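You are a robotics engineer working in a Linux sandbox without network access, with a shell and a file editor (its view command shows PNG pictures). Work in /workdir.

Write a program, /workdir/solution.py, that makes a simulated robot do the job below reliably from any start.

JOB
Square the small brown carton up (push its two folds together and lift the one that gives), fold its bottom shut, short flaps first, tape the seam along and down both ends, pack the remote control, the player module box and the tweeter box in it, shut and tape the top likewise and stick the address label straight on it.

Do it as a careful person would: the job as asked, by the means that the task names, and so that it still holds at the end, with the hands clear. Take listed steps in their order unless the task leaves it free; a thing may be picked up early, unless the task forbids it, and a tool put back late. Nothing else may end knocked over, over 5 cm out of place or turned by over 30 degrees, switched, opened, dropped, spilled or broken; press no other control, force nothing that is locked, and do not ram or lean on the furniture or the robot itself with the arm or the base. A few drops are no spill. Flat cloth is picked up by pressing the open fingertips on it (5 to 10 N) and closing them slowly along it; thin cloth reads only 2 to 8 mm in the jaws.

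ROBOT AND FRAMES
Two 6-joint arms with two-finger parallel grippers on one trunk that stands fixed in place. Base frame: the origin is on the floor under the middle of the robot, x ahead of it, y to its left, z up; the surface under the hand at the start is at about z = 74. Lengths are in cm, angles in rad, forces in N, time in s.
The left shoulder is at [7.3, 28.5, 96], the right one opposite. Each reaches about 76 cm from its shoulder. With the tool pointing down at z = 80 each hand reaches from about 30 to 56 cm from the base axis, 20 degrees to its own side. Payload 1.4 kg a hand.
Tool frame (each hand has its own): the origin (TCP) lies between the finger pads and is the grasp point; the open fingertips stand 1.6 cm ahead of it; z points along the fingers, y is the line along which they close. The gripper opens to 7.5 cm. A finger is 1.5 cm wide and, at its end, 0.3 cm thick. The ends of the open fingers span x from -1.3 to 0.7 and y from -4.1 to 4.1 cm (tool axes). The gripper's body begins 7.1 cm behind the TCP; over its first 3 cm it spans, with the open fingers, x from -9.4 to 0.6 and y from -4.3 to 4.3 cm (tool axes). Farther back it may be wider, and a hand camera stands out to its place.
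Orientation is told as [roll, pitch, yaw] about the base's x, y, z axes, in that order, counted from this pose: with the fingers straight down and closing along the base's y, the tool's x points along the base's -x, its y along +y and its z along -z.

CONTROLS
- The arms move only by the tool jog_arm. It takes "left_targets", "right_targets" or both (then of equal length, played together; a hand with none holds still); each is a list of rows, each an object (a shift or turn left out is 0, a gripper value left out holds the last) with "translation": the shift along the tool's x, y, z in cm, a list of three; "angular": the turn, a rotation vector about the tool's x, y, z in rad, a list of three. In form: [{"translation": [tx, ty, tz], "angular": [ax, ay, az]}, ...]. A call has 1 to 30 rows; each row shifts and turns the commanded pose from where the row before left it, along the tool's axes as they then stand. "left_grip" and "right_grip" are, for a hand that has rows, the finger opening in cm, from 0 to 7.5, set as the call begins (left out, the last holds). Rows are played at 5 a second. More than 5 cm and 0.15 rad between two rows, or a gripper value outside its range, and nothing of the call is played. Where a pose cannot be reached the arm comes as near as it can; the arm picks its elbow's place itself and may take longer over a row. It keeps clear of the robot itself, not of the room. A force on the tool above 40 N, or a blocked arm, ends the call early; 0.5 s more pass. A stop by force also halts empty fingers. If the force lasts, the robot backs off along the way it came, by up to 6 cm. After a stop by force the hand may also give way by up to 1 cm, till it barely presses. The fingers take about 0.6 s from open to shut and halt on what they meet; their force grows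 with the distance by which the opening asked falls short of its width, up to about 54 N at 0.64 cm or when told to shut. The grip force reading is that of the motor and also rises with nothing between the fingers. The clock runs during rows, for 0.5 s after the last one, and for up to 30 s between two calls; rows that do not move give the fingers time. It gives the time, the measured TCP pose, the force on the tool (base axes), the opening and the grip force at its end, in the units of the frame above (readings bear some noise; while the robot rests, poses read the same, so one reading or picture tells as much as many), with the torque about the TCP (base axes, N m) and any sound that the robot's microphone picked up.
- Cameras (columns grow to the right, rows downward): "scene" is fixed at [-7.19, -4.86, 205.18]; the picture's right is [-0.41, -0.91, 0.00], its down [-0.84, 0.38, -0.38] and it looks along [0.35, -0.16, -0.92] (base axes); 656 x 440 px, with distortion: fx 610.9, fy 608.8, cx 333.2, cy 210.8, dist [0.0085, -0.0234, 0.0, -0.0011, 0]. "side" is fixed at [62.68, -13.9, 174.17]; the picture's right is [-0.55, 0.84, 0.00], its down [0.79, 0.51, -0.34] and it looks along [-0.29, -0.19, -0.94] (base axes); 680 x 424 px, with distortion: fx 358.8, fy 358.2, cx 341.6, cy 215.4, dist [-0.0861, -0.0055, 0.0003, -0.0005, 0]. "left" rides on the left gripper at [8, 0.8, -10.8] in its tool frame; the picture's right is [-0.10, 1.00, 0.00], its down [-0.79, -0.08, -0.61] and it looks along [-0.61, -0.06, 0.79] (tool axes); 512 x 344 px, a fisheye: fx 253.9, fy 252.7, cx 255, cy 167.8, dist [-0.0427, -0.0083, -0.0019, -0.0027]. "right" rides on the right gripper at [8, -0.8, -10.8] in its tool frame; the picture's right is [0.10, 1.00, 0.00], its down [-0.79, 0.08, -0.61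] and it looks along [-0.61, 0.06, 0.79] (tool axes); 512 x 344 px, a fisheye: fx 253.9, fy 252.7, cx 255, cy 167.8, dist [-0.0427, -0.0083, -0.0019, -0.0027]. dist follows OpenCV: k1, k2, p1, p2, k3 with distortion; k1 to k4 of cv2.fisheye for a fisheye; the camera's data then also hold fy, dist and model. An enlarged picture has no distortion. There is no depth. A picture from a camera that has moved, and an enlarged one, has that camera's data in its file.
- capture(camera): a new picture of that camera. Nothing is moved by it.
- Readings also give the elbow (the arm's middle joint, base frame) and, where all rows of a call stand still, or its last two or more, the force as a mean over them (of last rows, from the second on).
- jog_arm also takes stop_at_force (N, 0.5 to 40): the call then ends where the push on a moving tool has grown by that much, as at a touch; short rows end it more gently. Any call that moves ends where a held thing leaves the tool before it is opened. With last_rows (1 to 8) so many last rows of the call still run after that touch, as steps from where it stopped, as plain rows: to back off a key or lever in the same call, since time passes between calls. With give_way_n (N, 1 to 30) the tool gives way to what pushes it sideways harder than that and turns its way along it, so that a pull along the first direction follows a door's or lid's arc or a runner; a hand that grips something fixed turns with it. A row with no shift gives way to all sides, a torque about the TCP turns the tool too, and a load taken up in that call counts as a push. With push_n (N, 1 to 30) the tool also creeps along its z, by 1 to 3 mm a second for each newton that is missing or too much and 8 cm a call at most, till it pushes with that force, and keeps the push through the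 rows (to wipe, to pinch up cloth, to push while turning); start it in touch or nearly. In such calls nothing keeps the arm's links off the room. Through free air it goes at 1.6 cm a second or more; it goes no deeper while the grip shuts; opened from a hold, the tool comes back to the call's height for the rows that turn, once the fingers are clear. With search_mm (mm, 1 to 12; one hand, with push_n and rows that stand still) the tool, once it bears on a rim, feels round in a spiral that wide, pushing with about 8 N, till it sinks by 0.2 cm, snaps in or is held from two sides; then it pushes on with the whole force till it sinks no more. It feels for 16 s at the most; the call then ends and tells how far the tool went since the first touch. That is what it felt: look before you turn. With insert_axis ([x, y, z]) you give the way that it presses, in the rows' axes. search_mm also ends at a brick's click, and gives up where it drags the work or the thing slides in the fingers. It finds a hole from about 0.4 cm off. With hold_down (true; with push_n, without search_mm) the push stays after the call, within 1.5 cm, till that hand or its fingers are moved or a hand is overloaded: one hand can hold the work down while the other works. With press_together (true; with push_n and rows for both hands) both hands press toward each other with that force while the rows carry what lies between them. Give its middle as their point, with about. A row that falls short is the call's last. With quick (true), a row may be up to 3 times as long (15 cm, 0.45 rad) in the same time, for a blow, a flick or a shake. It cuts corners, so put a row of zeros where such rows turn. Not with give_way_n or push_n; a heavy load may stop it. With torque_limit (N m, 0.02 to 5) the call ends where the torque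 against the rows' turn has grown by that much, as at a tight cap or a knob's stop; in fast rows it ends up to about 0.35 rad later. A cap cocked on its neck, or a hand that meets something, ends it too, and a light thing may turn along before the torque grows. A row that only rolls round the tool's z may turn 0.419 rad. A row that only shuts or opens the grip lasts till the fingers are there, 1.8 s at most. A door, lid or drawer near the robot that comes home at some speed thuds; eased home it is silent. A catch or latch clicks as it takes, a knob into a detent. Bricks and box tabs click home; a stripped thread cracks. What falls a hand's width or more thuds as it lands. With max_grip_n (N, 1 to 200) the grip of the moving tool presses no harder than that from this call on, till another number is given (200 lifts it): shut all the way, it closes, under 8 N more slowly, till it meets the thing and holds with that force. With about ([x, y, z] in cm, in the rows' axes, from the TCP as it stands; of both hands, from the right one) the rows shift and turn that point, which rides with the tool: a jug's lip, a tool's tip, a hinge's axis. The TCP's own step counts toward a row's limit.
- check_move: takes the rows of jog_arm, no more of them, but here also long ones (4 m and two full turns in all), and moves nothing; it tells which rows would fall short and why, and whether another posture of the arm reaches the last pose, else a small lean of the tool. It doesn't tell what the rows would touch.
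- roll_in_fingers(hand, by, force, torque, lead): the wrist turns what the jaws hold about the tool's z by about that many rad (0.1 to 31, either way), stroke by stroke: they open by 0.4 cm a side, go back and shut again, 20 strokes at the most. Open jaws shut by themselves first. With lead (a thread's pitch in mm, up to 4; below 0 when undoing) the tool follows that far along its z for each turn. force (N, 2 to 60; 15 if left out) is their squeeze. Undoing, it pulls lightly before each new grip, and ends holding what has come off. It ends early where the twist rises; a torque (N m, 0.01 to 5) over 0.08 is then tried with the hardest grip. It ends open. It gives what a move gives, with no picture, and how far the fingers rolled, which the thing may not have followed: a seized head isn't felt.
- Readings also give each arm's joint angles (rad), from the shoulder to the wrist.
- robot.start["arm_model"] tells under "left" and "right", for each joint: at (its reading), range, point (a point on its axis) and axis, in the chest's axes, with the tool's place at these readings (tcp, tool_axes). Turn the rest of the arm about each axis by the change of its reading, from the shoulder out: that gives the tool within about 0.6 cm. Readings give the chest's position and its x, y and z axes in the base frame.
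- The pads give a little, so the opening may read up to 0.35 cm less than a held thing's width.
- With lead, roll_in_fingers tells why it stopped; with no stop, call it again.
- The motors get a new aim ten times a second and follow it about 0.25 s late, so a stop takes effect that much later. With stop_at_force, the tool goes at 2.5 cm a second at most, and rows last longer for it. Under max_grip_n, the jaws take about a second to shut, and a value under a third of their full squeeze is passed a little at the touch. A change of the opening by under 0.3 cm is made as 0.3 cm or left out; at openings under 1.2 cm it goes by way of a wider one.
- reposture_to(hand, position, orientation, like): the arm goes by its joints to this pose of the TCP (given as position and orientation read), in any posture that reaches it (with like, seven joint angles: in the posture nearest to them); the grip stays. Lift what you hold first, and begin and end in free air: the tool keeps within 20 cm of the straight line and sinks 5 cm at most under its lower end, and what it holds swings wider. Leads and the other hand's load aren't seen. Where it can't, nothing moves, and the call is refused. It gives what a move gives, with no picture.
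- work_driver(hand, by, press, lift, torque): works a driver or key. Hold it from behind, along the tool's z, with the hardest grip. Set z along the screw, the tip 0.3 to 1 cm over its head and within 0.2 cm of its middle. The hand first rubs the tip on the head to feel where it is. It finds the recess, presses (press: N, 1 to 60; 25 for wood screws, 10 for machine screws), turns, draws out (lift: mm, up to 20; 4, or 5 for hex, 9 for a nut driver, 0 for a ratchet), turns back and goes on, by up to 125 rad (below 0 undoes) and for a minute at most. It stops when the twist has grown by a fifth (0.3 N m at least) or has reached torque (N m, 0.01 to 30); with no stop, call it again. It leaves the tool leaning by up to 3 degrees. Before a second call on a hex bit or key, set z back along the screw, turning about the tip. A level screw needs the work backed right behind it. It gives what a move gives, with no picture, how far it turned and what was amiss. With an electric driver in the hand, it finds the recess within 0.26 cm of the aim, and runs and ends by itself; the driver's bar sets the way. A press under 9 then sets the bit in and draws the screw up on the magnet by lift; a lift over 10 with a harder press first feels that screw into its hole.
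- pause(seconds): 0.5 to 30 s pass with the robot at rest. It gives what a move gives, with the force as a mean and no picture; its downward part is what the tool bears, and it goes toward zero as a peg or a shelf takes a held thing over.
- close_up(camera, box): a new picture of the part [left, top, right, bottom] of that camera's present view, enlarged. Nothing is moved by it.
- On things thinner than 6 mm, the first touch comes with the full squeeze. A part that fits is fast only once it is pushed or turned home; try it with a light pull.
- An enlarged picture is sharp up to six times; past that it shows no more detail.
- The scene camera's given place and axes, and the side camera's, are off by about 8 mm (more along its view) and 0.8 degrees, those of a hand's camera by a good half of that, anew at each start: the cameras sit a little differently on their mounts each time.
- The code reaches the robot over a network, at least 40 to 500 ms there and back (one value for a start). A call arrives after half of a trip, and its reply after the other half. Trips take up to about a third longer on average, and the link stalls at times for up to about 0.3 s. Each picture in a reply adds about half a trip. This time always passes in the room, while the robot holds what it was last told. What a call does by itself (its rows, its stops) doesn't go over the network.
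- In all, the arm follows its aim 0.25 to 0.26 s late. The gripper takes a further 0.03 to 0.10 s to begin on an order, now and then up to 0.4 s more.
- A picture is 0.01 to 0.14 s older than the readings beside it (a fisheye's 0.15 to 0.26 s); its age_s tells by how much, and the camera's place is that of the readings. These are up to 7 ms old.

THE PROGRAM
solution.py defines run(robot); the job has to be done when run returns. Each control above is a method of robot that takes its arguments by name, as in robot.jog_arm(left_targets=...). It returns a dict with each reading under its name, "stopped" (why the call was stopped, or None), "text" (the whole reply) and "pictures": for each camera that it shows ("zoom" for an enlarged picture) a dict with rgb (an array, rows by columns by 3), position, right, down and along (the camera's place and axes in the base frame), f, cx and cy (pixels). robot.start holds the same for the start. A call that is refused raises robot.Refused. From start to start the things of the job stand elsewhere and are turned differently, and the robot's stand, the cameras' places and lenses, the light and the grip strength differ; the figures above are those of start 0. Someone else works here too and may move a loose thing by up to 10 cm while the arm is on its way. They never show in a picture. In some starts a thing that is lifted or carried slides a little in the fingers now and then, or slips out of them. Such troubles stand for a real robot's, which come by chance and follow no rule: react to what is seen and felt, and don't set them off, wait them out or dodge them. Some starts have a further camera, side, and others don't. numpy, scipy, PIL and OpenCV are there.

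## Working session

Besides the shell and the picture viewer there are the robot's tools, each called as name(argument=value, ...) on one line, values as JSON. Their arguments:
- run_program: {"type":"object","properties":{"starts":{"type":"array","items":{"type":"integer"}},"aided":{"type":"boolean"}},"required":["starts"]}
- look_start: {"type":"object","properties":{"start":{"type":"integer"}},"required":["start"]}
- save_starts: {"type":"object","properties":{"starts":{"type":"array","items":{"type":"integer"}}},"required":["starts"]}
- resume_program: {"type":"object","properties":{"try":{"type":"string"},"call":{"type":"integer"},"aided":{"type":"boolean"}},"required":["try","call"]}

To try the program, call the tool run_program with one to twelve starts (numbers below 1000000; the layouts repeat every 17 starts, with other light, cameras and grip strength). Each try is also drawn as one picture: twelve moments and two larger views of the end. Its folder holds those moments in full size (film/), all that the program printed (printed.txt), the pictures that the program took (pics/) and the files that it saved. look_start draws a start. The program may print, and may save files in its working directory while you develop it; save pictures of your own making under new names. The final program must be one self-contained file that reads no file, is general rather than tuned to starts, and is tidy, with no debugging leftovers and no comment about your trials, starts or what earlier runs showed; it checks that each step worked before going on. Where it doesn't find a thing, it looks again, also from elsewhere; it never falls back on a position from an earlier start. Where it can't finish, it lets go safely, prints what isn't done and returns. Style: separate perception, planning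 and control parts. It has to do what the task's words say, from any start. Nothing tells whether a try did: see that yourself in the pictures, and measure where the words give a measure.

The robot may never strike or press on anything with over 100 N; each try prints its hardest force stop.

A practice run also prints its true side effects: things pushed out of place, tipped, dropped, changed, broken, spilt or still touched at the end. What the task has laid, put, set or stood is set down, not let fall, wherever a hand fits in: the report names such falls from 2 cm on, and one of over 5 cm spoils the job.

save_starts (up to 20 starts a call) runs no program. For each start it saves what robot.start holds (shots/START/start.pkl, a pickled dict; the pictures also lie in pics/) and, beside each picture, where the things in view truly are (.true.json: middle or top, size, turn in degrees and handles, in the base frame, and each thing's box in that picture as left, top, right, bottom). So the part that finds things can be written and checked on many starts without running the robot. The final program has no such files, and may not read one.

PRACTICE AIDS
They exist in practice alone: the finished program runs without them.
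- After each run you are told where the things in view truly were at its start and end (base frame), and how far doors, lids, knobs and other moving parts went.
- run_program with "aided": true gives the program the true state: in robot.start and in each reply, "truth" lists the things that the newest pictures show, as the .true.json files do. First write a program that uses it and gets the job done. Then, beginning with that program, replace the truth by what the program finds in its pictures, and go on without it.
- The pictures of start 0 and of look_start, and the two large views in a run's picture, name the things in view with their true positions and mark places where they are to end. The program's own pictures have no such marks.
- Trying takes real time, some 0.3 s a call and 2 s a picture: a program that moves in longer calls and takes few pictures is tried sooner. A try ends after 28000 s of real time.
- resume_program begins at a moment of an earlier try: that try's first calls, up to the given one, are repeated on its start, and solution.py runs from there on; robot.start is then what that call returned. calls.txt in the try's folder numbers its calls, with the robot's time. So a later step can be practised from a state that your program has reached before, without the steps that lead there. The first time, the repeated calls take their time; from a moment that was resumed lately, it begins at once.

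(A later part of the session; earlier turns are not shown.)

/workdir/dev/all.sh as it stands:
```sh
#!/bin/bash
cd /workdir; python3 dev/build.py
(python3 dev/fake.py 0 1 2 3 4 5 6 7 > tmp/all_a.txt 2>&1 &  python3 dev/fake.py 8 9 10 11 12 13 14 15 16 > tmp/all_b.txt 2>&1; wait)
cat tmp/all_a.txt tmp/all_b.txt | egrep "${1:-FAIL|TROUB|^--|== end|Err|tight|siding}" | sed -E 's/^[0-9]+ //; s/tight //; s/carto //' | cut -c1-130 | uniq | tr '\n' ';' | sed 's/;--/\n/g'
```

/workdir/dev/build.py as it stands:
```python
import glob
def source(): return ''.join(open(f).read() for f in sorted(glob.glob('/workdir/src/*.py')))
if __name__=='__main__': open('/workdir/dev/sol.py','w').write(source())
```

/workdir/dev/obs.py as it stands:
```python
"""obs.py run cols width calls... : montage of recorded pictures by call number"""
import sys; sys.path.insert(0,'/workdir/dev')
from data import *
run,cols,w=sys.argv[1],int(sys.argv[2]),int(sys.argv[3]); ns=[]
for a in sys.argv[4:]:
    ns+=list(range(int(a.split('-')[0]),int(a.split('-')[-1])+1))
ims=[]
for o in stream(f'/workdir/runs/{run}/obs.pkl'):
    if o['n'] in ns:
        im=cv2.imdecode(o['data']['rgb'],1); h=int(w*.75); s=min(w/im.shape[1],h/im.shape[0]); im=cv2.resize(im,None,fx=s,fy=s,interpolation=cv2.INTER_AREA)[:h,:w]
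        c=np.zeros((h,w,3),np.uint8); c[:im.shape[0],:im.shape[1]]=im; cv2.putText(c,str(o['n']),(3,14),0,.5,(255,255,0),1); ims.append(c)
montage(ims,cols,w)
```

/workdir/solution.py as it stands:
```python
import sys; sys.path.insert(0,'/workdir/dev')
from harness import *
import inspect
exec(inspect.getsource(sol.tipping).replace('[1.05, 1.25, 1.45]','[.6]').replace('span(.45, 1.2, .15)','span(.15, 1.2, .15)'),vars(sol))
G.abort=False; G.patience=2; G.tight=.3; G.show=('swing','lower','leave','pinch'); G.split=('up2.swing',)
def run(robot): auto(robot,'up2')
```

```bash
cd /workdir && awk '$1>=1405' runs/074_start56/log.txt | cut -c1-170 | uniq -f1 | head -40; cat src/c5_things.py | sed -n 1,150p
```

```text
1426 TEXT heard: thud / stop 13 (right hand): the held thing left the tool
1426 TROUBLE a move was stopped go_to:2502 travel:2559 follow:2317 _play:2395 _jog:2412 _give_up:2429
1436 judge 0.15 0.67 [-0.1 -0 -0.3]
1445 see tape L None
1451 see tape L* moved26 rest3 [13.9 -5.5 3]
1451 TROUBLE there is no place with enough room seal:3139 ready_gun:3077 righting_place:2176 best_place:2000
1461 see tape [14.9 -5.5 3.3]
1461 TROUBLE there is no place with enough room seal:3139 ready_gun:3077 righting_place:2176 best_place:2000
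1471 see tape [14.9 -5.3 1.9]
1471 TROUBLE there is no place with enough room seal:3139 ready_gun:3077 righting_place:2176 best_place:2000
1484 see tape None
1486 TEXT left: row 7 (row 7: meets the other arm; short by 1.2 cm and 0.017 rad)
1487 TEXT left: row 1 (row 1: meets the other arm; short by 2.6 cm and 0.052 rad)
1487 TROUBLE a hand does not reach its aim travel:2559 follow:2317 _play:2395 _jog:2424 _jog:2421 _give_up:2429
1487 FAIL RuntimeError dev patience persist:3284
1487 == fail t=2158 cpu=412


# =============================================================================
# Perception: recognising the things
# =============================================================================

def gun_shape(pose):
    """The red parts of the gun: its hub and its handle."""
    hub = Boxes(pose @ at(HUB) @ turn(Z, np.arange(6) * np.pi / 6), [[2 * HUB_RADIUS, 1.9, .1]] * 6)
    return hub + Boxes(pose @ shift(-8.95, HANDLE_Y, -.55), [12.9, HANDLE_WIDTH, 2.8])


def screens(name, foot):
    """The parts of a thing that hide its coloured ones: the roll and the side plate of a fallen gun."""
    if name != GUN or rest_of(name, foot) == HUB_UP:
        return Boxes()
    return Boxes(foot @ GUN_LYING @ at([[3.7, .8, -.3], [2, -.6, -2.7]]), [[9, 9, 4.6], [14, 6, .2]])


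# For each thing: its pattern in each way of resting, its colour, and its boxes of that colour as a function of its place.
LOOKS = {'leaflet': ([LEAFLET_PATTERN], 'white', lambda foot: standing(foot @ turn(X, -LEAFLET_LEAN), LEAFLET)),
         GUN: (list(map(gun_pattern, range(4))), 'red', lambda foot: gun_shape(foot @ GUN_LYING)),
         'label': ([LABEL_PATTERN], 'white', lambda foot: standing(foot @ shift(z=LABEL_Z), LABEL)),
         **{name: ([goods_pattern(colour, *sides) for sides in (size, size[[0, 2, 1]])], colour, partial(standing, size=size))
            for name, (size, colour) in GOODS.items()}}
NEARBY, ANYWHERE = 14., np.inf


def find_table(world, pictures):
    """Find the table with the walls along it, and roughly the leaflet that stands at its back."""
    world.table, world.depth = Overview(pictures).table()
    along, deep, _ = np.moveaxis(apply(inverse(world.table), MAP), -1, 0)
    place, score = Overview(pictures).match(LEAFLET_PATTERN, heading(world.table) + span(-.25, .25, .05),
                                            (deep > 25) & (deep < 56) & (along > 20))
    if score > .15:
        world.places['leaflet'] = on_table(*place)
        world.table, world.depth = Overview(pictures, bulk('leaflet', world.places['leaflet'])).table()


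def find_clutter(world, pictures):
    """Boxes over whatever else lies on the table."""
    obstacles = world.obstacles()
    odd = (Overview(pictures, obstacles).evidence('brown', 1) < -.4) & (world.inset(MAP) > 4) & ((obstacles + TRUNK).gap(MAP) > 8)
    cells = [(MAP[rows, columns][0, 0], MAP[rows, columns][-1, -1])
             for rows, columns in ndimage.find_objects(ndimage.label(ndimage.binary_opening(odd, np.ones((2, 2))))[0])]
    return Boxes([at((low + high) / 2 + 2 * Z) for low, high in cells], [high - low + [2, 2, 4] for low, high in cells])


def search(world, name, patterns, yaws, pictures, within):
    """The number of the pattern that fits best within a distance of a thing's last place, and its place there or None."""
    obstacles = world.obstacles(name)
    overview, allowed = Overview(pictures, obstacles), (world.inset(MAP) > 1) & (obstacles.gap(MAP + Z) > (-2 if name == GUN else .3))
    if within < ANYWHERE:
        allowed &= norm((MAP - origin(world.place(name)))[..., :2]) < within
    places, scores = zip(*(overview.match(pattern, yaws, allowed) for pattern in patterns))
    return np.argmax(scores), on_table(*places[np.argmax(scores)]) if max(scores) > {'carton': .2, GUN: .45}.get(name, .33) else None


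def recognise(world, name, pictures, calibration, within=0.):
    """Find a thing at its last place or within a distance of that, and note where it is. Tells whether it was found."""
    if name == 'carton':
        carton, estimate = find_carton(world, [world.carton], pictures, calibration)
        if within == ANYWHERE or within and estimate.support < .4:
            carton, estimate = find_carton(world, [world.carton], pictures, calibration, within)
        if estimate.support > .35:
            world.carton, calibration.errors = carton, estimate.errors
        return estimate.support > .35
    support, obstacles = .35, world.obstacles(name)
    for guess, doubt in guesses(world, name, pictures, within):
        place, estimate = fit_thing(world, name, guess, doubt, pictures, calibration)
        if estimate.support > support and (name not in GOODS or obstacles.gap(bulk(name, place).rim_points()).min() > -1.2):
            found, support = (place, estimate.errors), estimate.support + .1
        if support > .65:
            break
    if support > .35:
        world.places[name], calibration.errors = found
        world.lost.discard(name)
    return support > .35


def guesses(world, name, pictures, within):
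    """Where a thing may be, each with the doubt about it. One that has been lost sight of may also have tumbled."""
    last, lost = world.places.get(name, np.eye(4)), name in world.lost
    if name in world.places and not lost:
        yield last, 1.3
    if within:
        rests = range(len(RESTS[name])) if lost else [rest_of(name, last)]
        yaws = heading(last) + (np.arange(-12, 12) if name in GOODS else np.arange(48)) * np.pi / 24
        number, place = search(world, name, [LOOKS[name][0][rest] for rest in rests], yaws, pictures, within)
        if place is not None:
            yield place @ RESTS[name][rests[number]], 2


def fit_thing(world, name, guess, doubt, pictures, calibration):
    """A thing's place as its outline in the pictures shows it, near a guess, and the estimate of that."""
    (_, colour, shape), rest = LOOKS[name], RESTS[name][rest_of(name, guess)]
    prior = Estimate.guess(calibration, planar(footing(name, guess)), [doubt, doubt, doubt / 9])
    estimate = fit(Model(lambda *place: shape(on_table(*place) @ rest), colour), pictures, prior, world.obstacles(name) + screens(name, guess))
    return on_table(*estimate.values) @ rest, estimate


def find_carton(world, states, pictures, calibration, within=0.):
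    """The best fit to the pictures among these states of the carton, at their places or within a distance of its last one."""
    def best(fits):
        return max(fits, key=lambda found: found[1].support)

    def from_afar(carton):
        return fit_carton(world, fit_carton(world, carton, pictures, calibration, 3)[0], pictures, calibration)

    if not within:
        near = best(fit_carton(world, state, pictures, calibration) for state in states)
        return near if near[1].support > .48 else best([near, *map(from_afar, states)])
    trials = list(states)
    for state in states:
        flat = state.shear < .2
        yaws = state.yaw + (span(-1.2, 1.2, .05) if flat else span(-.7, .7, .1))
        guess = search(world, 'carton', [carton_pattern(state)], yaws, pictures, within)[1]
        if guess is not None:
            trials += [replace(state.placed(guess), yaw=yaw) for yaw in [heading(guess), *([] if flat else state.yaw + span(-.35, .35, .35))]]
    return best(map(from_afar, trials))


def fit_carton(world, carton, pictures, calibration, doubt=1.3):
    """The carton as the pictures show it, near what is expected, and the estimate of its place, shear and flaps."""
    def varied(x, y, yaw, shear, *flaps):
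        return replace(carton, x=x, y=y, yaw=yaw, shear=shear, flaps=flaps)

    flat = carton.shear < .1
    doubts = [doubt, doubt, doubt / 14, .005 if flat else .02 if max(carton.flaps) > 1.4 else .1]
    doubts += [.003 if flat else .015 + .12 * abs(np.sin(2 * angle)) for angle in carton.flaps]
    prior = Estimate.guess(calibration, [*planar(carton.foot), carton.shear, *carton.flaps], doubts)
    estimate = fit(Model(lambda *values: varied(*values).boxes(), 'card', 0 if flat else .3), pictures, prior, world.obstacles('carton'))
    return varied(*estimate.values), estimate


def tape_at(spots, carton, pictures):
    """At which of these poses on the carton there is tape. It is redder than the card beside it."""
    def contrast(picture, spot):
        strips = [apply(spot, vec(*grid([-.5, 0, .5], np.outer([-1, 1], aside).ravel()), .1)) for aside in ([.7, 1.3], [3.4, 4])]
        shown = [picture.shows(points, carton.boxes()) for points in strips]
        if min(map(sum, shown)) < 6 or unit(apply(inverse(spot), origin(picture.pose)))[2] < .2:
            return 0
        middle, beside = (pick(picture.colours, picture.project(points[some])) @ [1, -2, 0] for points, some in zip(strips, shown))
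        return np.median(middle) - np.median(beside)

    return [max(contrast(picture, spot) for picture in pictures) > .055 for spot in spots]


def shows_tape(carton, pictures):
    """Whether tape runs up the right end wall and along the seam past its middle."""
```

```bash
cd /workdir && python3 dev/obs.py 074_start56 4 400 1448 1449 1450 1451 2>&1 | tail -3; sed -n 160,236p src/e_control.py
```

```text
        self.aims.update({hand: aims[-1] for hand, aims in corners.items()})
        self._play({hand: self._command_joints(hand, np.array(poses[hand]), np.array(wrenches[hand])) for hand in ways},
                   pace, grips, options)

    def _resting_command(self, hand):
        read = self.joints(hand)
        return read + self.lags[hand] + deflection(hand, read, self._weight(hand, self.aims[hand].pose))

    @staticmethod
    def _rows(first, last):
        apart, turned = distance(first, last)
        return np.maximum(apart / ROW_SHIFT, turned / ROW_TURN)

    def _weight(self, hand, pose):
        load = self.loads.get(hand)
        return np.zeros(6) if load is None else wrench_at(pose, apply(load.pose, load.balance), load.weight * Z)

    def _command_joints(self, hand, poses, wrenches):
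        """Where a joint would pass its limit, the tool gives up its direction and keeps its tip in place."""
        arm, tips = self.calibration.arm(hand), apply(poses, TIP)
        for _ in range(6):
            joints = arm.solve(poses)[0]
            lead = (1 + FLEX) * deflection(hand, joints, wrenches + self._weight(hand, poses))
            commanded = np.clip(joints + lead, COMMAND_LOW, COMMAND_HIGH)
            if np.allclose(commanded, joints + lead):
                break
            poses = tip_at(tips, attitude(arm.pose(commanded - lead)))
        last = solve_joints(hand, self.commands[hand])[0] - self.lags[hand]
        for joints, step in zip(commanded, np.diff(commanded, axis=0, prepend=[last])):
            self.lags[hand] = np.clip(self.lags[hand] + step, -JOINT_LAG, JOINT_LAG)
            joints += self.lags[hand]
        return commanded

    def _play(self, paths, pace, grips, options):
        """Cut ways through commanded joint angles into rows, and play them."""
        paths = {hand: np.vstack([solve_joints(hand, self.commands[hand])[0], path]) for hand, path in paths.items()}
        fine = [tool_pose(hand, np.linspace(path[:-1], path[1:], 9)) for hand, path in paths.items()]
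        counts = np.max([8 * self._rows(poses[:-1], poses[1:]).max(0) for poses in fine], 0) // pace + 1
        poses = {hand: tool_pose(hand, np.concatenate([np.linspace(a, b, int(count) + 1)[1:]
                                                       for a, b, count in zip(path, path[1:], counts)]))
                 for hand, path in paths.items()}
        for start in range(0, int(counts.sum()), 30):
            self._jog({hand: np.concatenate([[self.commands[hand]], way[start:start + 30]]) for hand, way in poses.items()},
                      {hand + '_grip': float(np.clip(opening, 0, WIDE_OPEN)) for hand, opening in (grips or {}).items()} | options)

    def _jog(self, ways, arguments, tries=35):
        """Play one call through commanded poses, and keep track of where it leaves the commands.

        A row that falls a little short ends the call, so the rest is played in another one.
        """
        for hand, way in ways.items():
            arguments[hand + '_targets'] = [{'translation': origin(row).tolist(), 'angular': rotation_vector(row).tolist()}
                                            for row in inverse(way[:-1]) @ way[1:]]
        try:
            self.readings = self.robot.jog_arm(**arguments)
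        except self.robot.Refused as refusal:
            self._give_up(f'a move was refused ({refusal})')
        if self.readings['stopped']:
            self.commands = {hand: read_pose(self.readings, hand) for hand in HANDS}
            self._give_up(f'a move was stopped ({self.readings["stopped"]})', Bump if 'force' in self.readings['stopped'] else Trouble)
        shorts = re.findall(r'(left|right) hand out of reach.*?row (\d+).*?short by ([\d.]+) cm', self.readings['text'])
        row = min(int(short[1]) for short in shorts) if shorts else len(way) - 1
        self.commands.update({hand: way[row] for hand, way in ways.items()})
        for hand, _, short in shorts:
            resting = tool_pose(hand, self._resting_command(hand))
            apart = distance(self.commands[hand], resting)[0]
            self.commands[hand] = blend(self.commands[hand], resting, min(float(short) / (apart + .01), 1))
        if not tries or any(float(short[2]) > 2 for short in shorts):
            self._give_up('a hand does not reach its aim')
        if row < len(way) - 1:
            pieces = int(max(self._rows(self.commands[hand], way[row + 1]) for hand, way in ways.items())) + 1
            self._jog({hand: np.concatenate([blend(self.commands[hand], way[row + 1], np.arange(pieces) / pieces), way[row + 1:]])
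                       for hand, way in ways.items()}, arguments, tries - 1)

    def _give_up(self, reason, kind=Trouble):
        self.aims = {hand: Aim(self.pose(hand)) for hand in HANDS}
        raise kind(reason)
```

View /workdir/tmp/a.png

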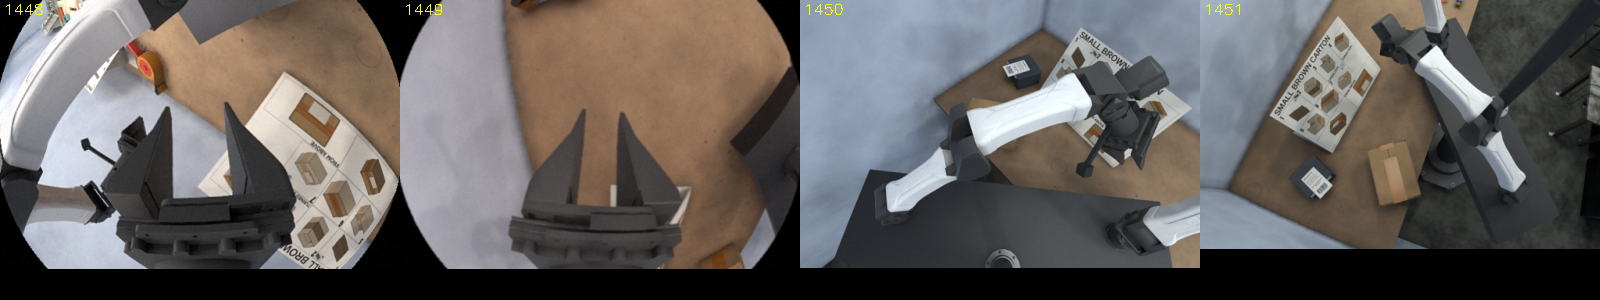

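```bash
cd /workdir && ls -l --time-style=full-iso runs/075_start58/{log.txt,solution.py,state_up2.pkl} runs/076_start15/log.txt | cut -c24-; head -5 runs/075_start58/calls.txt | cut -c1-250; dev/all.sh
```

```text
t      796 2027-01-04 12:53:36.984658113 +0000 runs/075_start58/log.txt
t      360 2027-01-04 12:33:59.033056367 +0000 runs/075_start58/solution.py
t 14915724 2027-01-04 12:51:53.880653764 +0000 runs/075_start58/state_up2.pkl
t       28 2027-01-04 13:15:46.404486158 +0000 runs/076_start15/log.txt
1 0.6 s capture
2 0.8 s capture
3 5.3 s jog_arm
4 5.7 s capture
5 8.3 s jog_arm
Still running in the background as job /tmp/bash_jobs.1000/55b118a61b1a (pid 18818).
```

```bash
tail -n +11 /tmp/bash_jobs.1000/55b118a61b1a/stdout | sed -E 's/seal[0-9] tape leave [-0-9.]+ r:self:set_down[0-9@]+;//g'
```

```text
-- 0;siding twee r [41 -7] [-3 -69] 0s;siding play r [52 -10] [9 -72] 0s;siding remo r [53 -27] [21 -78] 0s;== end t=503 cpu=44
 1;siding twee r [55 -5] [-9 -69] 0s;siding remo r [50 -16] [3 -78] 0s;== end t=472 cpu=93
 2;siding remo r [49 15] [33 -60] 0s;== end t=439 cpu=143
 3;siding twee r [38 -11] [-9 -72] 0s;siding play r [52 -24] [42 -48] 0s;== end t=480 cpu=211
 4;siding twee r [36 -1] [-9 -69] 0s;== end t=437 cpu=258
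 5;siding twee r [52 7] [-3 -69] 0s;siding remo r [48 -2] [9 -78] 1s;== end t=486 cpu=343
 6;siding remo r [56 -10] [-9 -66] 0s;== end t=468 cpu=388
 7;siding twee r [33 -6] [24 -66] 1s;siding remo l [48 -17] [36 3] 0s;room drag 0.26 r:self:drag2@30;== end t=473 cpu=466
 8;siding play r [32 -6] [-9 -69] 0s;siding twee l [48 -6] [33 3] 0s;== end t=456 cpu=72
 9;== end t=418 cpu=132
 10;siding remo r [38 -3] [-3 -69] 0s;== end t=460 cpu=176
 11;siding play r [40 -0] [-6 -69] 0s;siding remo r [56 -10] [9 -78] 0s;== end t=481 cpu=226
 12;== end t=424 cpu=285
 13;siding remo r [49 -3] [-3 -69] 5s;seal1 leave -0.46 r:self:set_down3@15;seal2 leave -0.46 r:self:set_down3@15;== end t=453 cpu=328
 14;siding remo r [45 -6] [-9 -69] 0s;siding twee r [56 -20] [30 -78] 0s;== end t=486 cpu=378
 15;siding play r [30 -4] [54 -33] 0s;siding twee l [42 -5] [39 12] 0s;siding remo r [37 -14] [-3 -75] 0s;== end t=503 cpu=528
 16;siding remo r [40 -2] [-3 -69] 0s;siding twee r [48 1] [30 -66] 0s;siding play r [54 10] [15 -75] 0s;== end t=531 cpu=591;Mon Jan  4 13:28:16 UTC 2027
```

```bash
cd /workdir && cp tmp/sol_auto.py solution.py && python3 dev/build.py && cat solution.py
```

```text
import sys; sys.path.insert(0,'/workdir/dev')
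from harness import *
G.abort=False; G.patience=6; G.tight=.3
def run(robot): auto(robot)
```

run_program(starts=[15,66,56,57,55,62,63,70,75,77,78,81], aided=true)

```text
start 15: the program ran to its end; ended at 2129 s after 1171 calls; force stops 0; side effects: none; picture: runs/077_start15/film.png
truly, at the start (base frame, cm): small brown carton middle [25.0, -25.4, 74.2], turned -127.0 degrees; remote control middle [37.1, -13.5, 74.9], turned -136.0 degrees; small brown carton inside top [21.7, -22.8, 81.3], turned -127.0 degrees; player module box middle [29.7, -3.7, 75.4], turned -137.0 degrees; tweeter box middle [42.3, -5.2, 75.8], turned -125.0 degrees; address label middle [49.8, -10.9, 81.5], turned -142.0 degrees; small brown carton left top flap middle [33.2, -27.8, 74.8], turned to 0.0 degrees (shut 90.0, open 0.0); small brown carton front top flap middle [31.7, -30.4, 74.2], turned to 0.0 degrees (shut 90.0, open 0.0); small brown carton left wall middle [26.8, -23.0, 74.8], turned to 2.0 degrees (shut 90.0, open 0.0); small brown carton back top flap middle [23.3, -41.6, 75.1], turned to 0.0 degrees (shut 90.0, open 0.0); small brown carton back wall middle [16.6, -36.6, 75.1], turned to 178.0 degrees (shut 90.0, open 0.0); small brown carton left bottom flap middle [20.5, -18.2, 74.8], turned to 0.0 degrees (shut 90.0, open 0.0); small brown carton front bottom flap middle [18.3, -20.3, 74.2], turned to 0.0 degrees (shut 90.0, open 0.0); small brown carton back bottom flap middle [9.9, -31.5, 75.1], turned to 0.0 degrees (shut 90.0, open 0.0); carton leaflet middle [31.6, -58.6, 87.3], turned -139.0 degrees; label feeder middle [51.8, -13.5, 77.7], turned -142.0 degrees
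truly, at the end (base frame, cm): small brown carton middle [41.5, -24.3, 79.0], turned -94.0 degrees; address label middle [31.2, -23.4, 84.0], turned 178.0 degrees; small brown carton back top flap middle [30.7, -23.8, 83.8], turned to 90.3 degrees (shut 90.0, open 0.0); small brown carton right top flap middle [33.8, -30.5, 83.4], turned to 90.0 degrees (shut 90.0, open 0.0); small brown carton back wall middle [27.1, -23.5, 79.0], turned to 90.9 degrees (shut 90.0, open 0.0); small brown carton left top flap middle [34.8, -17.3, 83.4], turned to 90.0 degrees (shut 90.0, open 0.0); small brown carton front top flap middle [37.9, -24.1, 83.8], turned to 90.3 degrees (shut 90.0, open 0.0); small brown carton right wall middle [33.6, -34.1, 79.0], turned to 89.1 degrees (shut 90.0, open 0.0); small brown carton left wall middle [35.0, -13.8, 79.0], turned to 89.1 degrees (shut 90.0, open 0.0); carton leaflet middle [31.6, -58.6, 87.3], turned -139.0 degrees; label feeder middle [51.8, -13.5, 77.7], turned -142.0 degrees; red tape gun middle [-5.3, -53.2, 76.9], turned 1.0 degrees
truly, parts that move: small brown carton left top flap turns from 90 (shut) to 0 (open) degrees: 0 at the start, 0 to 119.2 on the way, 90 at the end; small brown carton front top flap turns from 90 (shut) to 0 (open) degrees: 0 at the start, -1 to 90.4 on the way, 90.3 at the end; small brown carton left wall turns from 90 (shut) to 0 (open) degrees: 2 at the start, 2 to 135 on the way, 89.1 at the end; small brown carton back top flap turns from 90 (shut) to 0 (open) degrees: 0 at the start, -8.7 to 90.4 on the way, 90.3 at the end; small brown carton back wall turns from 90 (shut) to 0 (open) degrees: 178 at the start, 45 to 178 on the way, 90.9 at the end; small brown carton left bottom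 flap turns from 90 (shut) to 0 (open) degrees: 0 at the start, 0 to 130.9 on the way, 89.7 at the end; small brown carton front bottom flap turns from 90 (shut) to 0 (open) degrees: 0 at the start, -0.5 to 90.4 on the way, 90 at the end; small brown carton back bottom flap turns from 90 (shut) to 0 (open) degrees: 0 at the start, -6.3 to 90.3 on the way, 90 at the end

start 66: the program ran to its end; ended at 1482 s after 1078 calls; force stops 0; side effects: none; picture: runs/077_start66/film.png
truly, at the start (base frame, cm): small brown carton middle [25.0, -25.4, 74.2], turned -127.0 degrees; remote control middle [37.1, -13.5, 74.9], turned -136.0 degrees; small brown carton inside top [21.7, -22.8, 81.3], turned -127.0 degrees; player module box middle [29.7, -3.7, 75.4], turned -137.0 degrees; tweeter box middle [42.3, -5.2, 75.8], turned -125.0 degrees; address label middle [49.8, -10.9, 81.5], turned -142.0 degrees; small brown carton back top flap middle [23.3, -41.6, 75.1], turned to 0.0 degrees (shut 90.0, open 0.0); small brown carton left bottom flap middle [20.5, -18.2, 74.8], turned to 0.0 degrees (shut 90.0, open 0.0); small brown carton back wall middle [16.6, -36.6, 75.1], turned to 178.0 degrees (shut 90.0, open 0.0); small brown carton left wall middle [26.9, -23.0, 74.8], turned to 2.0 degrees (shut 90.0, open 0.0); small brown carton front bottom flap middle [18.3, -20.3, 74.2], turned to 0.0 degrees (shut 90.0, open 0.0); small brown carton front top flap middle [31.7, -30.4, 74.2], turned to 0.0 degrees (shut 90.0, open 0.0); carton leaflet middle [31.6, -58.6, 87.3], turned -139.0 degrees; small brown carton left top flap middle [33.2, -27.8, 74.8], turned to 0.0 degrees (shut 90.0, open 0.0); small brown carton back bottom flap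 middle [9.9, -31.5, 75.1], turned to 0.0 degrees (shut 90.0, open 0.0); label feeder middle [51.8, -13.5, 77.7], turned -142.0 degrees
truly, at the end (base frame, cm): small brown carton middle [41.4, -24.3, 79.0], turned -93.0 degrees; address label middle [31.3, -23.4, 84.0], turned 178.0 degrees; small brown carton back top flap middle [30.6, -23.9, 83.8], turned to 90.3 degrees (shut 90.0, open 0.0); small brown carton right top flap middle [33.9, -30.6, 83.4], turned to 90.0 degrees (shut 90.0, open 0.0); small brown carton back wall middle [27.1, -23.7, 79.0], turned to 90.8 degrees (shut 90.0, open 0.0); small brown carton left top flap middle [34.6, -17.4, 83.4], turned to 90.0 degrees (shut 90.0, open 0.0); small brown carton front top flap middle [37.9, -24.1, 83.8], turned to 90.3 degrees (shut 90.0, open 0.0); small brown carton right wall middle [33.7, -34.2, 79.0], turned to 89.2 degrees (shut 90.0, open 0.0); small brown carton left wall middle [34.8, -13.8, 79.0], turned to 89.2 degrees (shut 90.0, open 0.0); carton leaflet middle [31.6, -58.6, 87.3], turned -139.0 degrees; label feeder middle [51.8, -13.4, 77.7], turned -142.0 degrees; red tape gun middle [-6.0, -53.7, 76.9], turned 12.0 degrees
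truly, parts that move: small brown carton back top flap turns from 90 (shut) to 0 (open) degrees: 0 at the start, -9.3 to 90.4 on the way, 90.3 at the end; small brown carton left bottom flap turns from 90 (shut) to 0 (open) degrees: 0 at the start, 0 to 130.9 on the way, 89.7 at the end; small brown carton back wall turns from 90 (shut) to 0 (open) degrees: 178 at the start, 45 to 178 on the way, 90.8 at the end; small brown carton left wall turns from 90 (shut) to 0 (open) degrees: 2 at the start, 2 to 135 on the way, 89.2 at the end; small brown carton front bottom flap turns from 90 (shut) to 0 (open) degrees: 0 at the start, 0 to 90.4 on the way, 90 at the end; small brown carton front top flap turns from 90 (shut) to 0 (open) degrees: 0 at the start, -1.2 to 90.4 on the way, 90.3 at the end; small brown carton left top flap turns from 90 (shut) to 0 (open) degrees: 0 at the start, 0 to 119.4 on the way, 90 at the end; small brown carton back bottom flap turns from 90 (shut) to 0 (open) degrees: 0 at the start, -6.3 to 90.3 on the way, 90 at the end

start 56: the program ran to its end; ended at 1400 s after 1002 calls; force stops 0; side effects: none; picture: runs/077_start56/film.png
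truly, at the start (base frame, cm): remote control middle [47.7, -1.6, 74.9], turned 30.0 degrees; small brown carton inside top [29.1, -7.1, 81.3], turned -149.0 degrees; player module box middle [47.4, 18.5, 75.4], turned -122.0 degrees; tweeter box middle [51.8, 6.8, 75.8], turned -21.0 degrees; address label middle [66.7, 1.8, 81.5], turned -153.0 degrees; small brown carton left wall middle [33.9, -9.1, 74.8], turned to 2.0 degrees (shut 90.0, open 0.0); small brown carton left top flap middle [38.0, -16.0, 74.8], turned to 0.0 degrees (shut 90.0, open 0.0); small brown carton front top flap middle [35.6, -17.8, 74.2], turned to 0.0 degrees (shut 90.0, open 0.0); small brown carton left bottom flap middle [29.7, -2.3, 74.8], turned to 0.0 degrees (shut 90.0, open 0.0); small brown carton front bottom flap middle [27.0, -3.5, 74.2], turned to 0.0 degrees (shut 90.0, open 0.0); small brown carton back wall middle [19.3, -17.9, 75.1], turned to 178.0 degrees (shut 90.0, open 0.0); small brown carton back top flap middle [23.7, -25.1, 75.1], turned to 0.0 degrees (shut 90.0, open 0.0); small brown carton back bottom flap middle [15.0, -10.7, 75.1], turned to 0.0 degrees (shut 90.0, open 0.0); carton leaflet middle [50.0, -35.8, 87.3], turned -128.0 degrees; label feeder middle [68.2, -1.1, 77.7], turned -153.0 degrees
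truly, at the end (base frame, cm): small brown carton middle [45.0, -9.5, 79.0], turned -88.0 degrees; address label middle [40.8, -10.0, 84.0], turned 179.0 degrees; small brown carton back top flap middle [34.2, -10.1, 83.8], turned to 90.3 degrees (shut 90.0, open 0.0); small brown carton right top flap middle [38.1, -16.5, 83.4], turned to 90.0 degrees (shut 90.0, open 0.0); small brown carton front top flap middle [41.4, -9.6, 83.8], turned to 90.3 degrees (shut 90.0, open 0.0); small brown carton back wall middle [30.6, -10.3, 79.0], turned to 90.6 degrees (shut 90.0, open 0.0); small brown carton left top flap middle [37.5, -3.3, 83.4], turned to 90.0 degrees (shut 90.0, open 0.0); small brown carton right wall middle [38.2, -20.0, 79.0], turned to 89.4 degrees (shut 90.0, open 0.0); small brown carton left wall middle [37.3, 0.3, 79.0], turned to 89.4 degrees (shut 90.0, open 0.0); carton leaflet middle [50.0, -35.8, 87.3], turned -128.0 degrees
truly, parts that move: small brown carton left wall turns from 90 (shut) to 0 (open) degrees: 2 at the start, 2 to 135 on the way, 89.4 at the end; small brown carton left top flap turns from 90 (shut) to 0 (open) degrees: 0 at the start, 0 to 113.8 on the way, 90 at the end; small brown carton front top flap turns from 90 (shut) to 0 (open) degrees: 0 at the start, -0.4 to 90.4 on the way, 90.3 at the end; small brown carton left bottom flap turns from 90 (shut) to 0 (open) degrees: 0 at the start, 0 to 124.5 on the way, 89.7 at the end; small brown carton front bottom flap turns from 90 (shut) to 0 (open) degrees: 0 at the start, -0.7 to 90.4 on the way, 90 at the end; small brown carton back wall turns from 90 (shut) to 0 (open) degrees: 178 at the start, 45 to 178 on the way, 90.6 at the end; small brown carton back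 top flap turns from 90 (shut) to 0 (open) degrees: 0 at the start, -11 to 90.3 on the way, 90.3 at the end; small brown carton back bottom flap turns from 90 (shut) to 0 (open) degrees: 0 at the start, -11.9 to 90.4 on the way, 90 at the end

start 57: the program ran to its end; ended at 1558 s after 977 calls; force stops 0; side effects: none; picture: runs/077_start57/film.png
truly, at the start (base frame, cm): remote control middle [55.9, -9.8, 74.9], turned -47.0 degrees; small brown carton inside top [43.1, -30.1, 81.3], turned -144.0 degrees; player module box middle [51.8, -1.0, 75.4], turned 76.0 degrees; tweeter box middle [69.8, -5.8, 75.8], turned -41.0 degrees; address label middle [60.3, -17.1, 81.5], turned -156.0 degrees; small brown carton back bottom flap middle [29.3, -34.8, 75.1], turned to 0.0 degrees (shut 90.0, open 0.0); small brown carton right bottom flap middle [27.1, -36.9, 74.4], turned to -0.0 degrees (shut 90.0, open 0.0); small brown carton back wall middle [34.2, -41.7, 75.1], turned to 178.0 degrees (shut 90.0, open 0.0); small brown carton right wall middle [31.7, -43.4, 74.4], turned to 2.0 degrees (shut 90.0, open 0.0); small brown carton front bottom flap middle [40.7, -26.7, 74.2], turned to 0.0 degrees (shut 90.0, open 0.0); small brown carton left bottom flap middle [43.4, -25.3, 74.8], turned to 0.0 degrees (shut 90.0, open 0.0); small brown carton left wall middle [48.0, -31.8, 74.8], turned to 2.0 degrees (shut 90.0, open 0.0); small brown carton back top flap middle [39.0, -48.5, 75.1], turned to 0.0 degrees (shut 90.0, open 0.0); small brown carton right top flap middle [36.4, -49.9, 74.4], turned to -0.0 degrees (shut 90.0, open 0.0); small brown carton front top flap middle [50.4, -40.3, 74.2], turned to 0.0 degrees (shut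 90.0, open 0.0); small brown carton left top flap middle [52.7, -38.3, 74.8], turned to 0.0 degrees (shut 90.0, open 0.0)
truly, at the end (base frame, cm): small brown carton middle [44.9, -22.5, 79.0], turned -97.0 degrees; address label middle [34.3, -21.3, 84.0], turned 174.0 degrees; small brown carton back top flap middle [34.1, -21.4, 83.8], turned to 90.3 degrees (shut 90.0, open 0.0); small brown carton right top flap middle [36.9, -28.3, 83.4], turned to 90.0 degrees (shut 90.0, open 0.0); small brown carton front top flap middle [41.3, -22.1, 83.8], turned to 90.3 degrees (shut 90.0, open 0.0); small brown carton back wall middle [30.6, -21.0, 79.0], turned to 90.7 degrees (shut 90.0, open 0.0); small brown carton left top flap middle [38.5, -15.2, 83.4], turned to 90.0 degrees (shut 90.0, open 0.0); small brown carton right wall middle [36.5, -31.9, 79.0], turned to 89.3 degrees (shut 90.0, open 0.0); small brown carton left wall middle [38.9, -11.7, 79.0], turned to 89.3 degrees (shut 90.0, open 0.0); red tape gun middle [9.9, -55.0, 76.9], turned -18.0 degrees; label feeder middle [61.6, -20.1, 77.7], turned -156.0 degrees
truly, parts that move: small brown carton back bottom flap turns from 90 (shut) to 0 (open) degrees: 0 at the start, -9.9 to 90.4 on the way, 90 at the end; small brown carton right bottom flap turns from 90 (shut) to 0 (open) degrees: -0 at the start, -0.7 to 119.1 on the way, 89.7 at the end; small brown carton back wall turns from 90 (shut) to 0 (open) degrees: 178 at the start, 45 to 178 on the way, 90.7 at the end; small brown carton right wall turns from 90 (shut) to 0 (open) degrees: 2 at the start, 2 to 135 on the way, 89.3 at the end; small brown carton front bottom flap turns from 90 (shut) to 0 (open) degrees: 0 at the start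, 0 to 90.4 on the way, 90 at the end; small brown carton left bottom flap turns from 90 (shut) to 0 (open) degrees: 0 at the start, 0 to 130 on the way, 89.7 at the end; small brown carton left wall turns from 90 (shut) to 0 (open) degrees: 2 at the start, 2 to 135 on the way, 89.3 at the end; small brown carton back top flap turns from 90 (shut) to 0 (open) degrees: 0 at the start, -11.4 to 90.4 on the way, 90.3 at the end

start 55: the program ran to its end; ended at 1262 s after 950 calls; force stops 1, the hardest at 40 N; side effects: none; picture: runs/077_start55/film.png
truly, at the start (base frame, cm): remote control middle [50.0, 3.1, 74.9], turned -156.0 degrees; small brown carton inside top [36.3, -20.4, 81.3], turned -128.0 degrees; player module box middle [59.2, 7.9, 75.4], turned -39.0 degrees; tweeter box middle [36.0, -0.9, 75.8], turned -93.0 degrees; address label middle [64.8, -4.7, 81.5], turned -103.0 degrees; small brown carton left wall middle [41.5, -20.6, 74.8], turned to 2.0 degrees (shut 90.0, open 0.0); small brown carton back wall middle [31.1, -34.0, 75.1], turned to 178.0 degrees (shut 90.0, open 0.0); small brown carton front top flap middle [46.3, -28.1, 74.2], turned to 0.0 degrees (shut 90.0, open 0.0); small brown carton front bottom flap middle [33.0, -17.8, 74.2], turned to 0.0 degrees (shut 90.0, open 0.0); small brown carton left top flap middle [47.8, -25.4, 74.8], turned to 0.0 degrees (shut 90.0, open 0.0); small brown carton left bottom flap middle [35.2, -15.7, 74.8], turned to 0.0 degrees (shut 90.0, open 0.0); small brown carton back top flap middle [37.8, -39.1, 75.1], turned to 0.0 degrees (shut 90.0, open 0.0); small brown carton back bottom flap middle [24.5, -28.9, 75.1], turned to 0.0 degrees (shut 90.0,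 open 0.0); carton leaflet middle [58.2, -46.1, 87.3], turned -136.0 degrees; label feeder middle [68.0, -5.4, 77.7], turned -103.0 degrees; red tape gun middle [9.5, -55.9, 76.9], turned -15.0 degrees
truly, at the end (base frame, cm): small brown carton middle [47.2, -21.9, 79.0], turned -94.0 degrees; address label middle [36.4, -21.1, 84.0], turned 177.0 degrees; small brown carton back top flap middle [36.4, -21.3, 83.8], turned to 90.3 degrees (shut 90.0, open 0.0); small brown carton right top flap middle [39.5, -28.0, 83.4], turned to 90.0 degrees (shut 90.0, open 0.0); small brown carton front top flap middle [43.6, -21.6, 83.8], turned to 90.3 degrees (shut 90.0, open 0.0); small brown carton back wall middle [32.9, -21.0, 79.0], turned to 90.8 degrees (shut 90.0, open 0.0); small brown carton left top flap middle [40.6, -14.9, 83.4], turned to 90.0 degrees (shut 90.0, open 0.0); small brown carton right wall middle [39.3, -31.6, 79.0], turned to 89.2 degrees (shut 90.0, open 0.0); small brown carton left wall middle [40.8, -11.3, 79.0], turned to 89.2 degrees (shut 90.0, open 0.0); carton leaflet middle [58.2, -46.1, 87.3], turned -136.0 degrees; red tape gun middle [12.2, -55.8, 76.9], turned -1.0 degrees
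truly, parts that move: small brown carton left wall turns from 90 (shut) to 0 (open) degrees: 2 at the start, 2 to 135 on the way, 89.2 at the end; small brown carton back wall turns from 90 (shut) to 0 (open) degrees: 178 at the start, 45 to 178 on the way, 90.8 at the end; small brown carton front top flap turns from 90 (shut) to 0 (open) degrees: 0 at the start, -0.4 to 90.4 on the way, 90.3 at the end; small brown carton front bottom flap turns from 90 (shut) to 0 (open) degrees: 0 at the start, -0.4 to 90.3 on the way, 90 at the end; small brown carton left top flap turns from 90 (shut) to 0 (open) degrees: 0 at the start, 0 to 117.3 on the way, 90 at the end; small brown carton left bottom flap turns from 90 (shut) to 0 (open) degrees: 0 at the start, 0 to 128 on the way, 89.7 at the end; small brown carton back top flap turns from 90 (shut) to 0 (open) degrees: 0 at the start, -9.7 to 90.3 on the way, 90.3 at the end; small brown carton back bottom flap turns from 90 (shut) to 0 (open) degrees: 0 at the start, -10.1 to 90.4 on the way, 90 at the end

start 62: the program ran to its end; ended at 1893 s after 1182 calls; force stops 0; side effects: none; picture: runs/077_start62/film.png
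truly, at the start (base frame, cm): remote control middle [55.8, -10.2, 74.9], turned 41.0 degrees; small brown carton inside top [30.2, -15.6, 81.3], turned -138.0 degrees; player module box middle [39.9, -0.5, 75.4], turned 134.0 degrees; tweeter box middle [55.5, 10.3, 75.8], turned -46.0 degrees; address label middle [63.5, -2.1, 81.5], turned -119.0 degrees; small brown carton left wall middle [35.2, -16.7, 74.8], turned to 2.0 degrees (shut 90.0, open 0.0); small brown carton left top flap middle [40.6, -22.6, 74.8], turned to 0.0 degrees (shut 90.0, open 0.0); small brown carton front top flap middle [38.7, -24.9, 74.2], turned to 0.0 degrees (shut 90.0, open 0.0); small brown carton left bottom flap middle [29.8, -10.8, 74.8], turned to 0.0 degrees (shut 90.0, open 0.0); small brown carton back wall middle [22.7, -28.2, 75.1], turned to 178.0 degrees (shut 90.0, open 0.0); small brown carton front bottom flap middle [27.4, -12.5, 74.2], turned to 0.0 degrees (shut 90.0, open 0.0); small brown carton back top flap middle [28.3, -34.4, 75.1], turned to 0.0 degrees (shut 90.0, open 0.0); small brown carton back bottom flap middle [17.0, -22.0, 75.1], turned to 0.0 degrees (shut 90.0, open 0.0); carton leaflet middle [49.6, -54.7, 87.3], turned -124.0 degrees; label feeder middle [66.3, -3.7, 77.7], turned -119.0 degrees; red tape gun middle [10.7, -55.0, 76.9], turned -30.0 degrees
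truly, at the end (base frame, cm): small brown carton middle [46.9, -13.9, 79.0], turned -93.0 degrees; address label middle [36.5, -13.3, 84.0], turned 179.0 degrees; small brown carton back top flap middle [36.1, -13.4, 83.8], turned to 90.3 degrees (shut 90.0, open 0.0); small brown carton right top flap middle [39.4, -20.2, 83.4], turned to 90.0 degrees (shut 90.0, open 0.0); small brown carton front top flap middle [43.3, -13.7, 83.8], turned to 90.3 degrees (shut 90.0, open 0.0); small brown carton back wall middle [32.5, -13.2, 79.0], turned to 90.1 degrees (shut 90.0, open 0.0); small brown carton left top flap middle [40.0, -6.9, 83.4], turned to 90.0 degrees (shut 90.0, open 0.0); small brown carton right wall middle [39.2, -23.7, 79.0], turned to 89.9 degrees (shut 90.0, open 0.0); small brown carton left wall middle [40.2, -3.4, 79.0], turned to 89.9 degrees (shut 90.0, open 0.0)
truly, parts that move: small brown carton left wall turns from 90 (shut) to 0 (open) degrees: 2 at the start, 2 to 135 on the way, 89.9 at the end; small brown carton left top flap turns from 90 (shut) to 0 (open) degrees: 0 at the start, 0 to 118.1 on the way, 90 at the end; small brown carton front top flap turns from 90 (shut) to 0 (open) degrees: 0 at the start, -1.6 to 90.4 on the way, 90.3 at the end; small brown carton left bottom flap turns from 90 (shut) to 0 (open) degrees: 0 at the start, 0 to 125.7 on the way, 89.7 at the end; small brown carton back wall turns from 90 (shut) to 0 (open) degrees: 178 at the start, 45 to 178 on the way, 90.1 at the end; small brown carton front bottom flap turns from 90 (shut) to 0 (open) degrees: 0 at the start, -0.7 to 90.4 on the way, 90 at the end; small brown carton back top flap turns from 90 (shut) to 0 (open) degrees: 0 at the start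, -12.3 to 90.3 on the way, 90.3 at the end; small brown carton back bottom flap turns from 90 (shut) to 0 (open) degrees: 0 at the start, -11.7 to 90.3 on the way, 90 at the end

start 63: the program ran to its end; ended at 1650 s after 940 calls; force stops 1, the hardest at 40 N; side effects: none; picture: runs/077_start63/film.png
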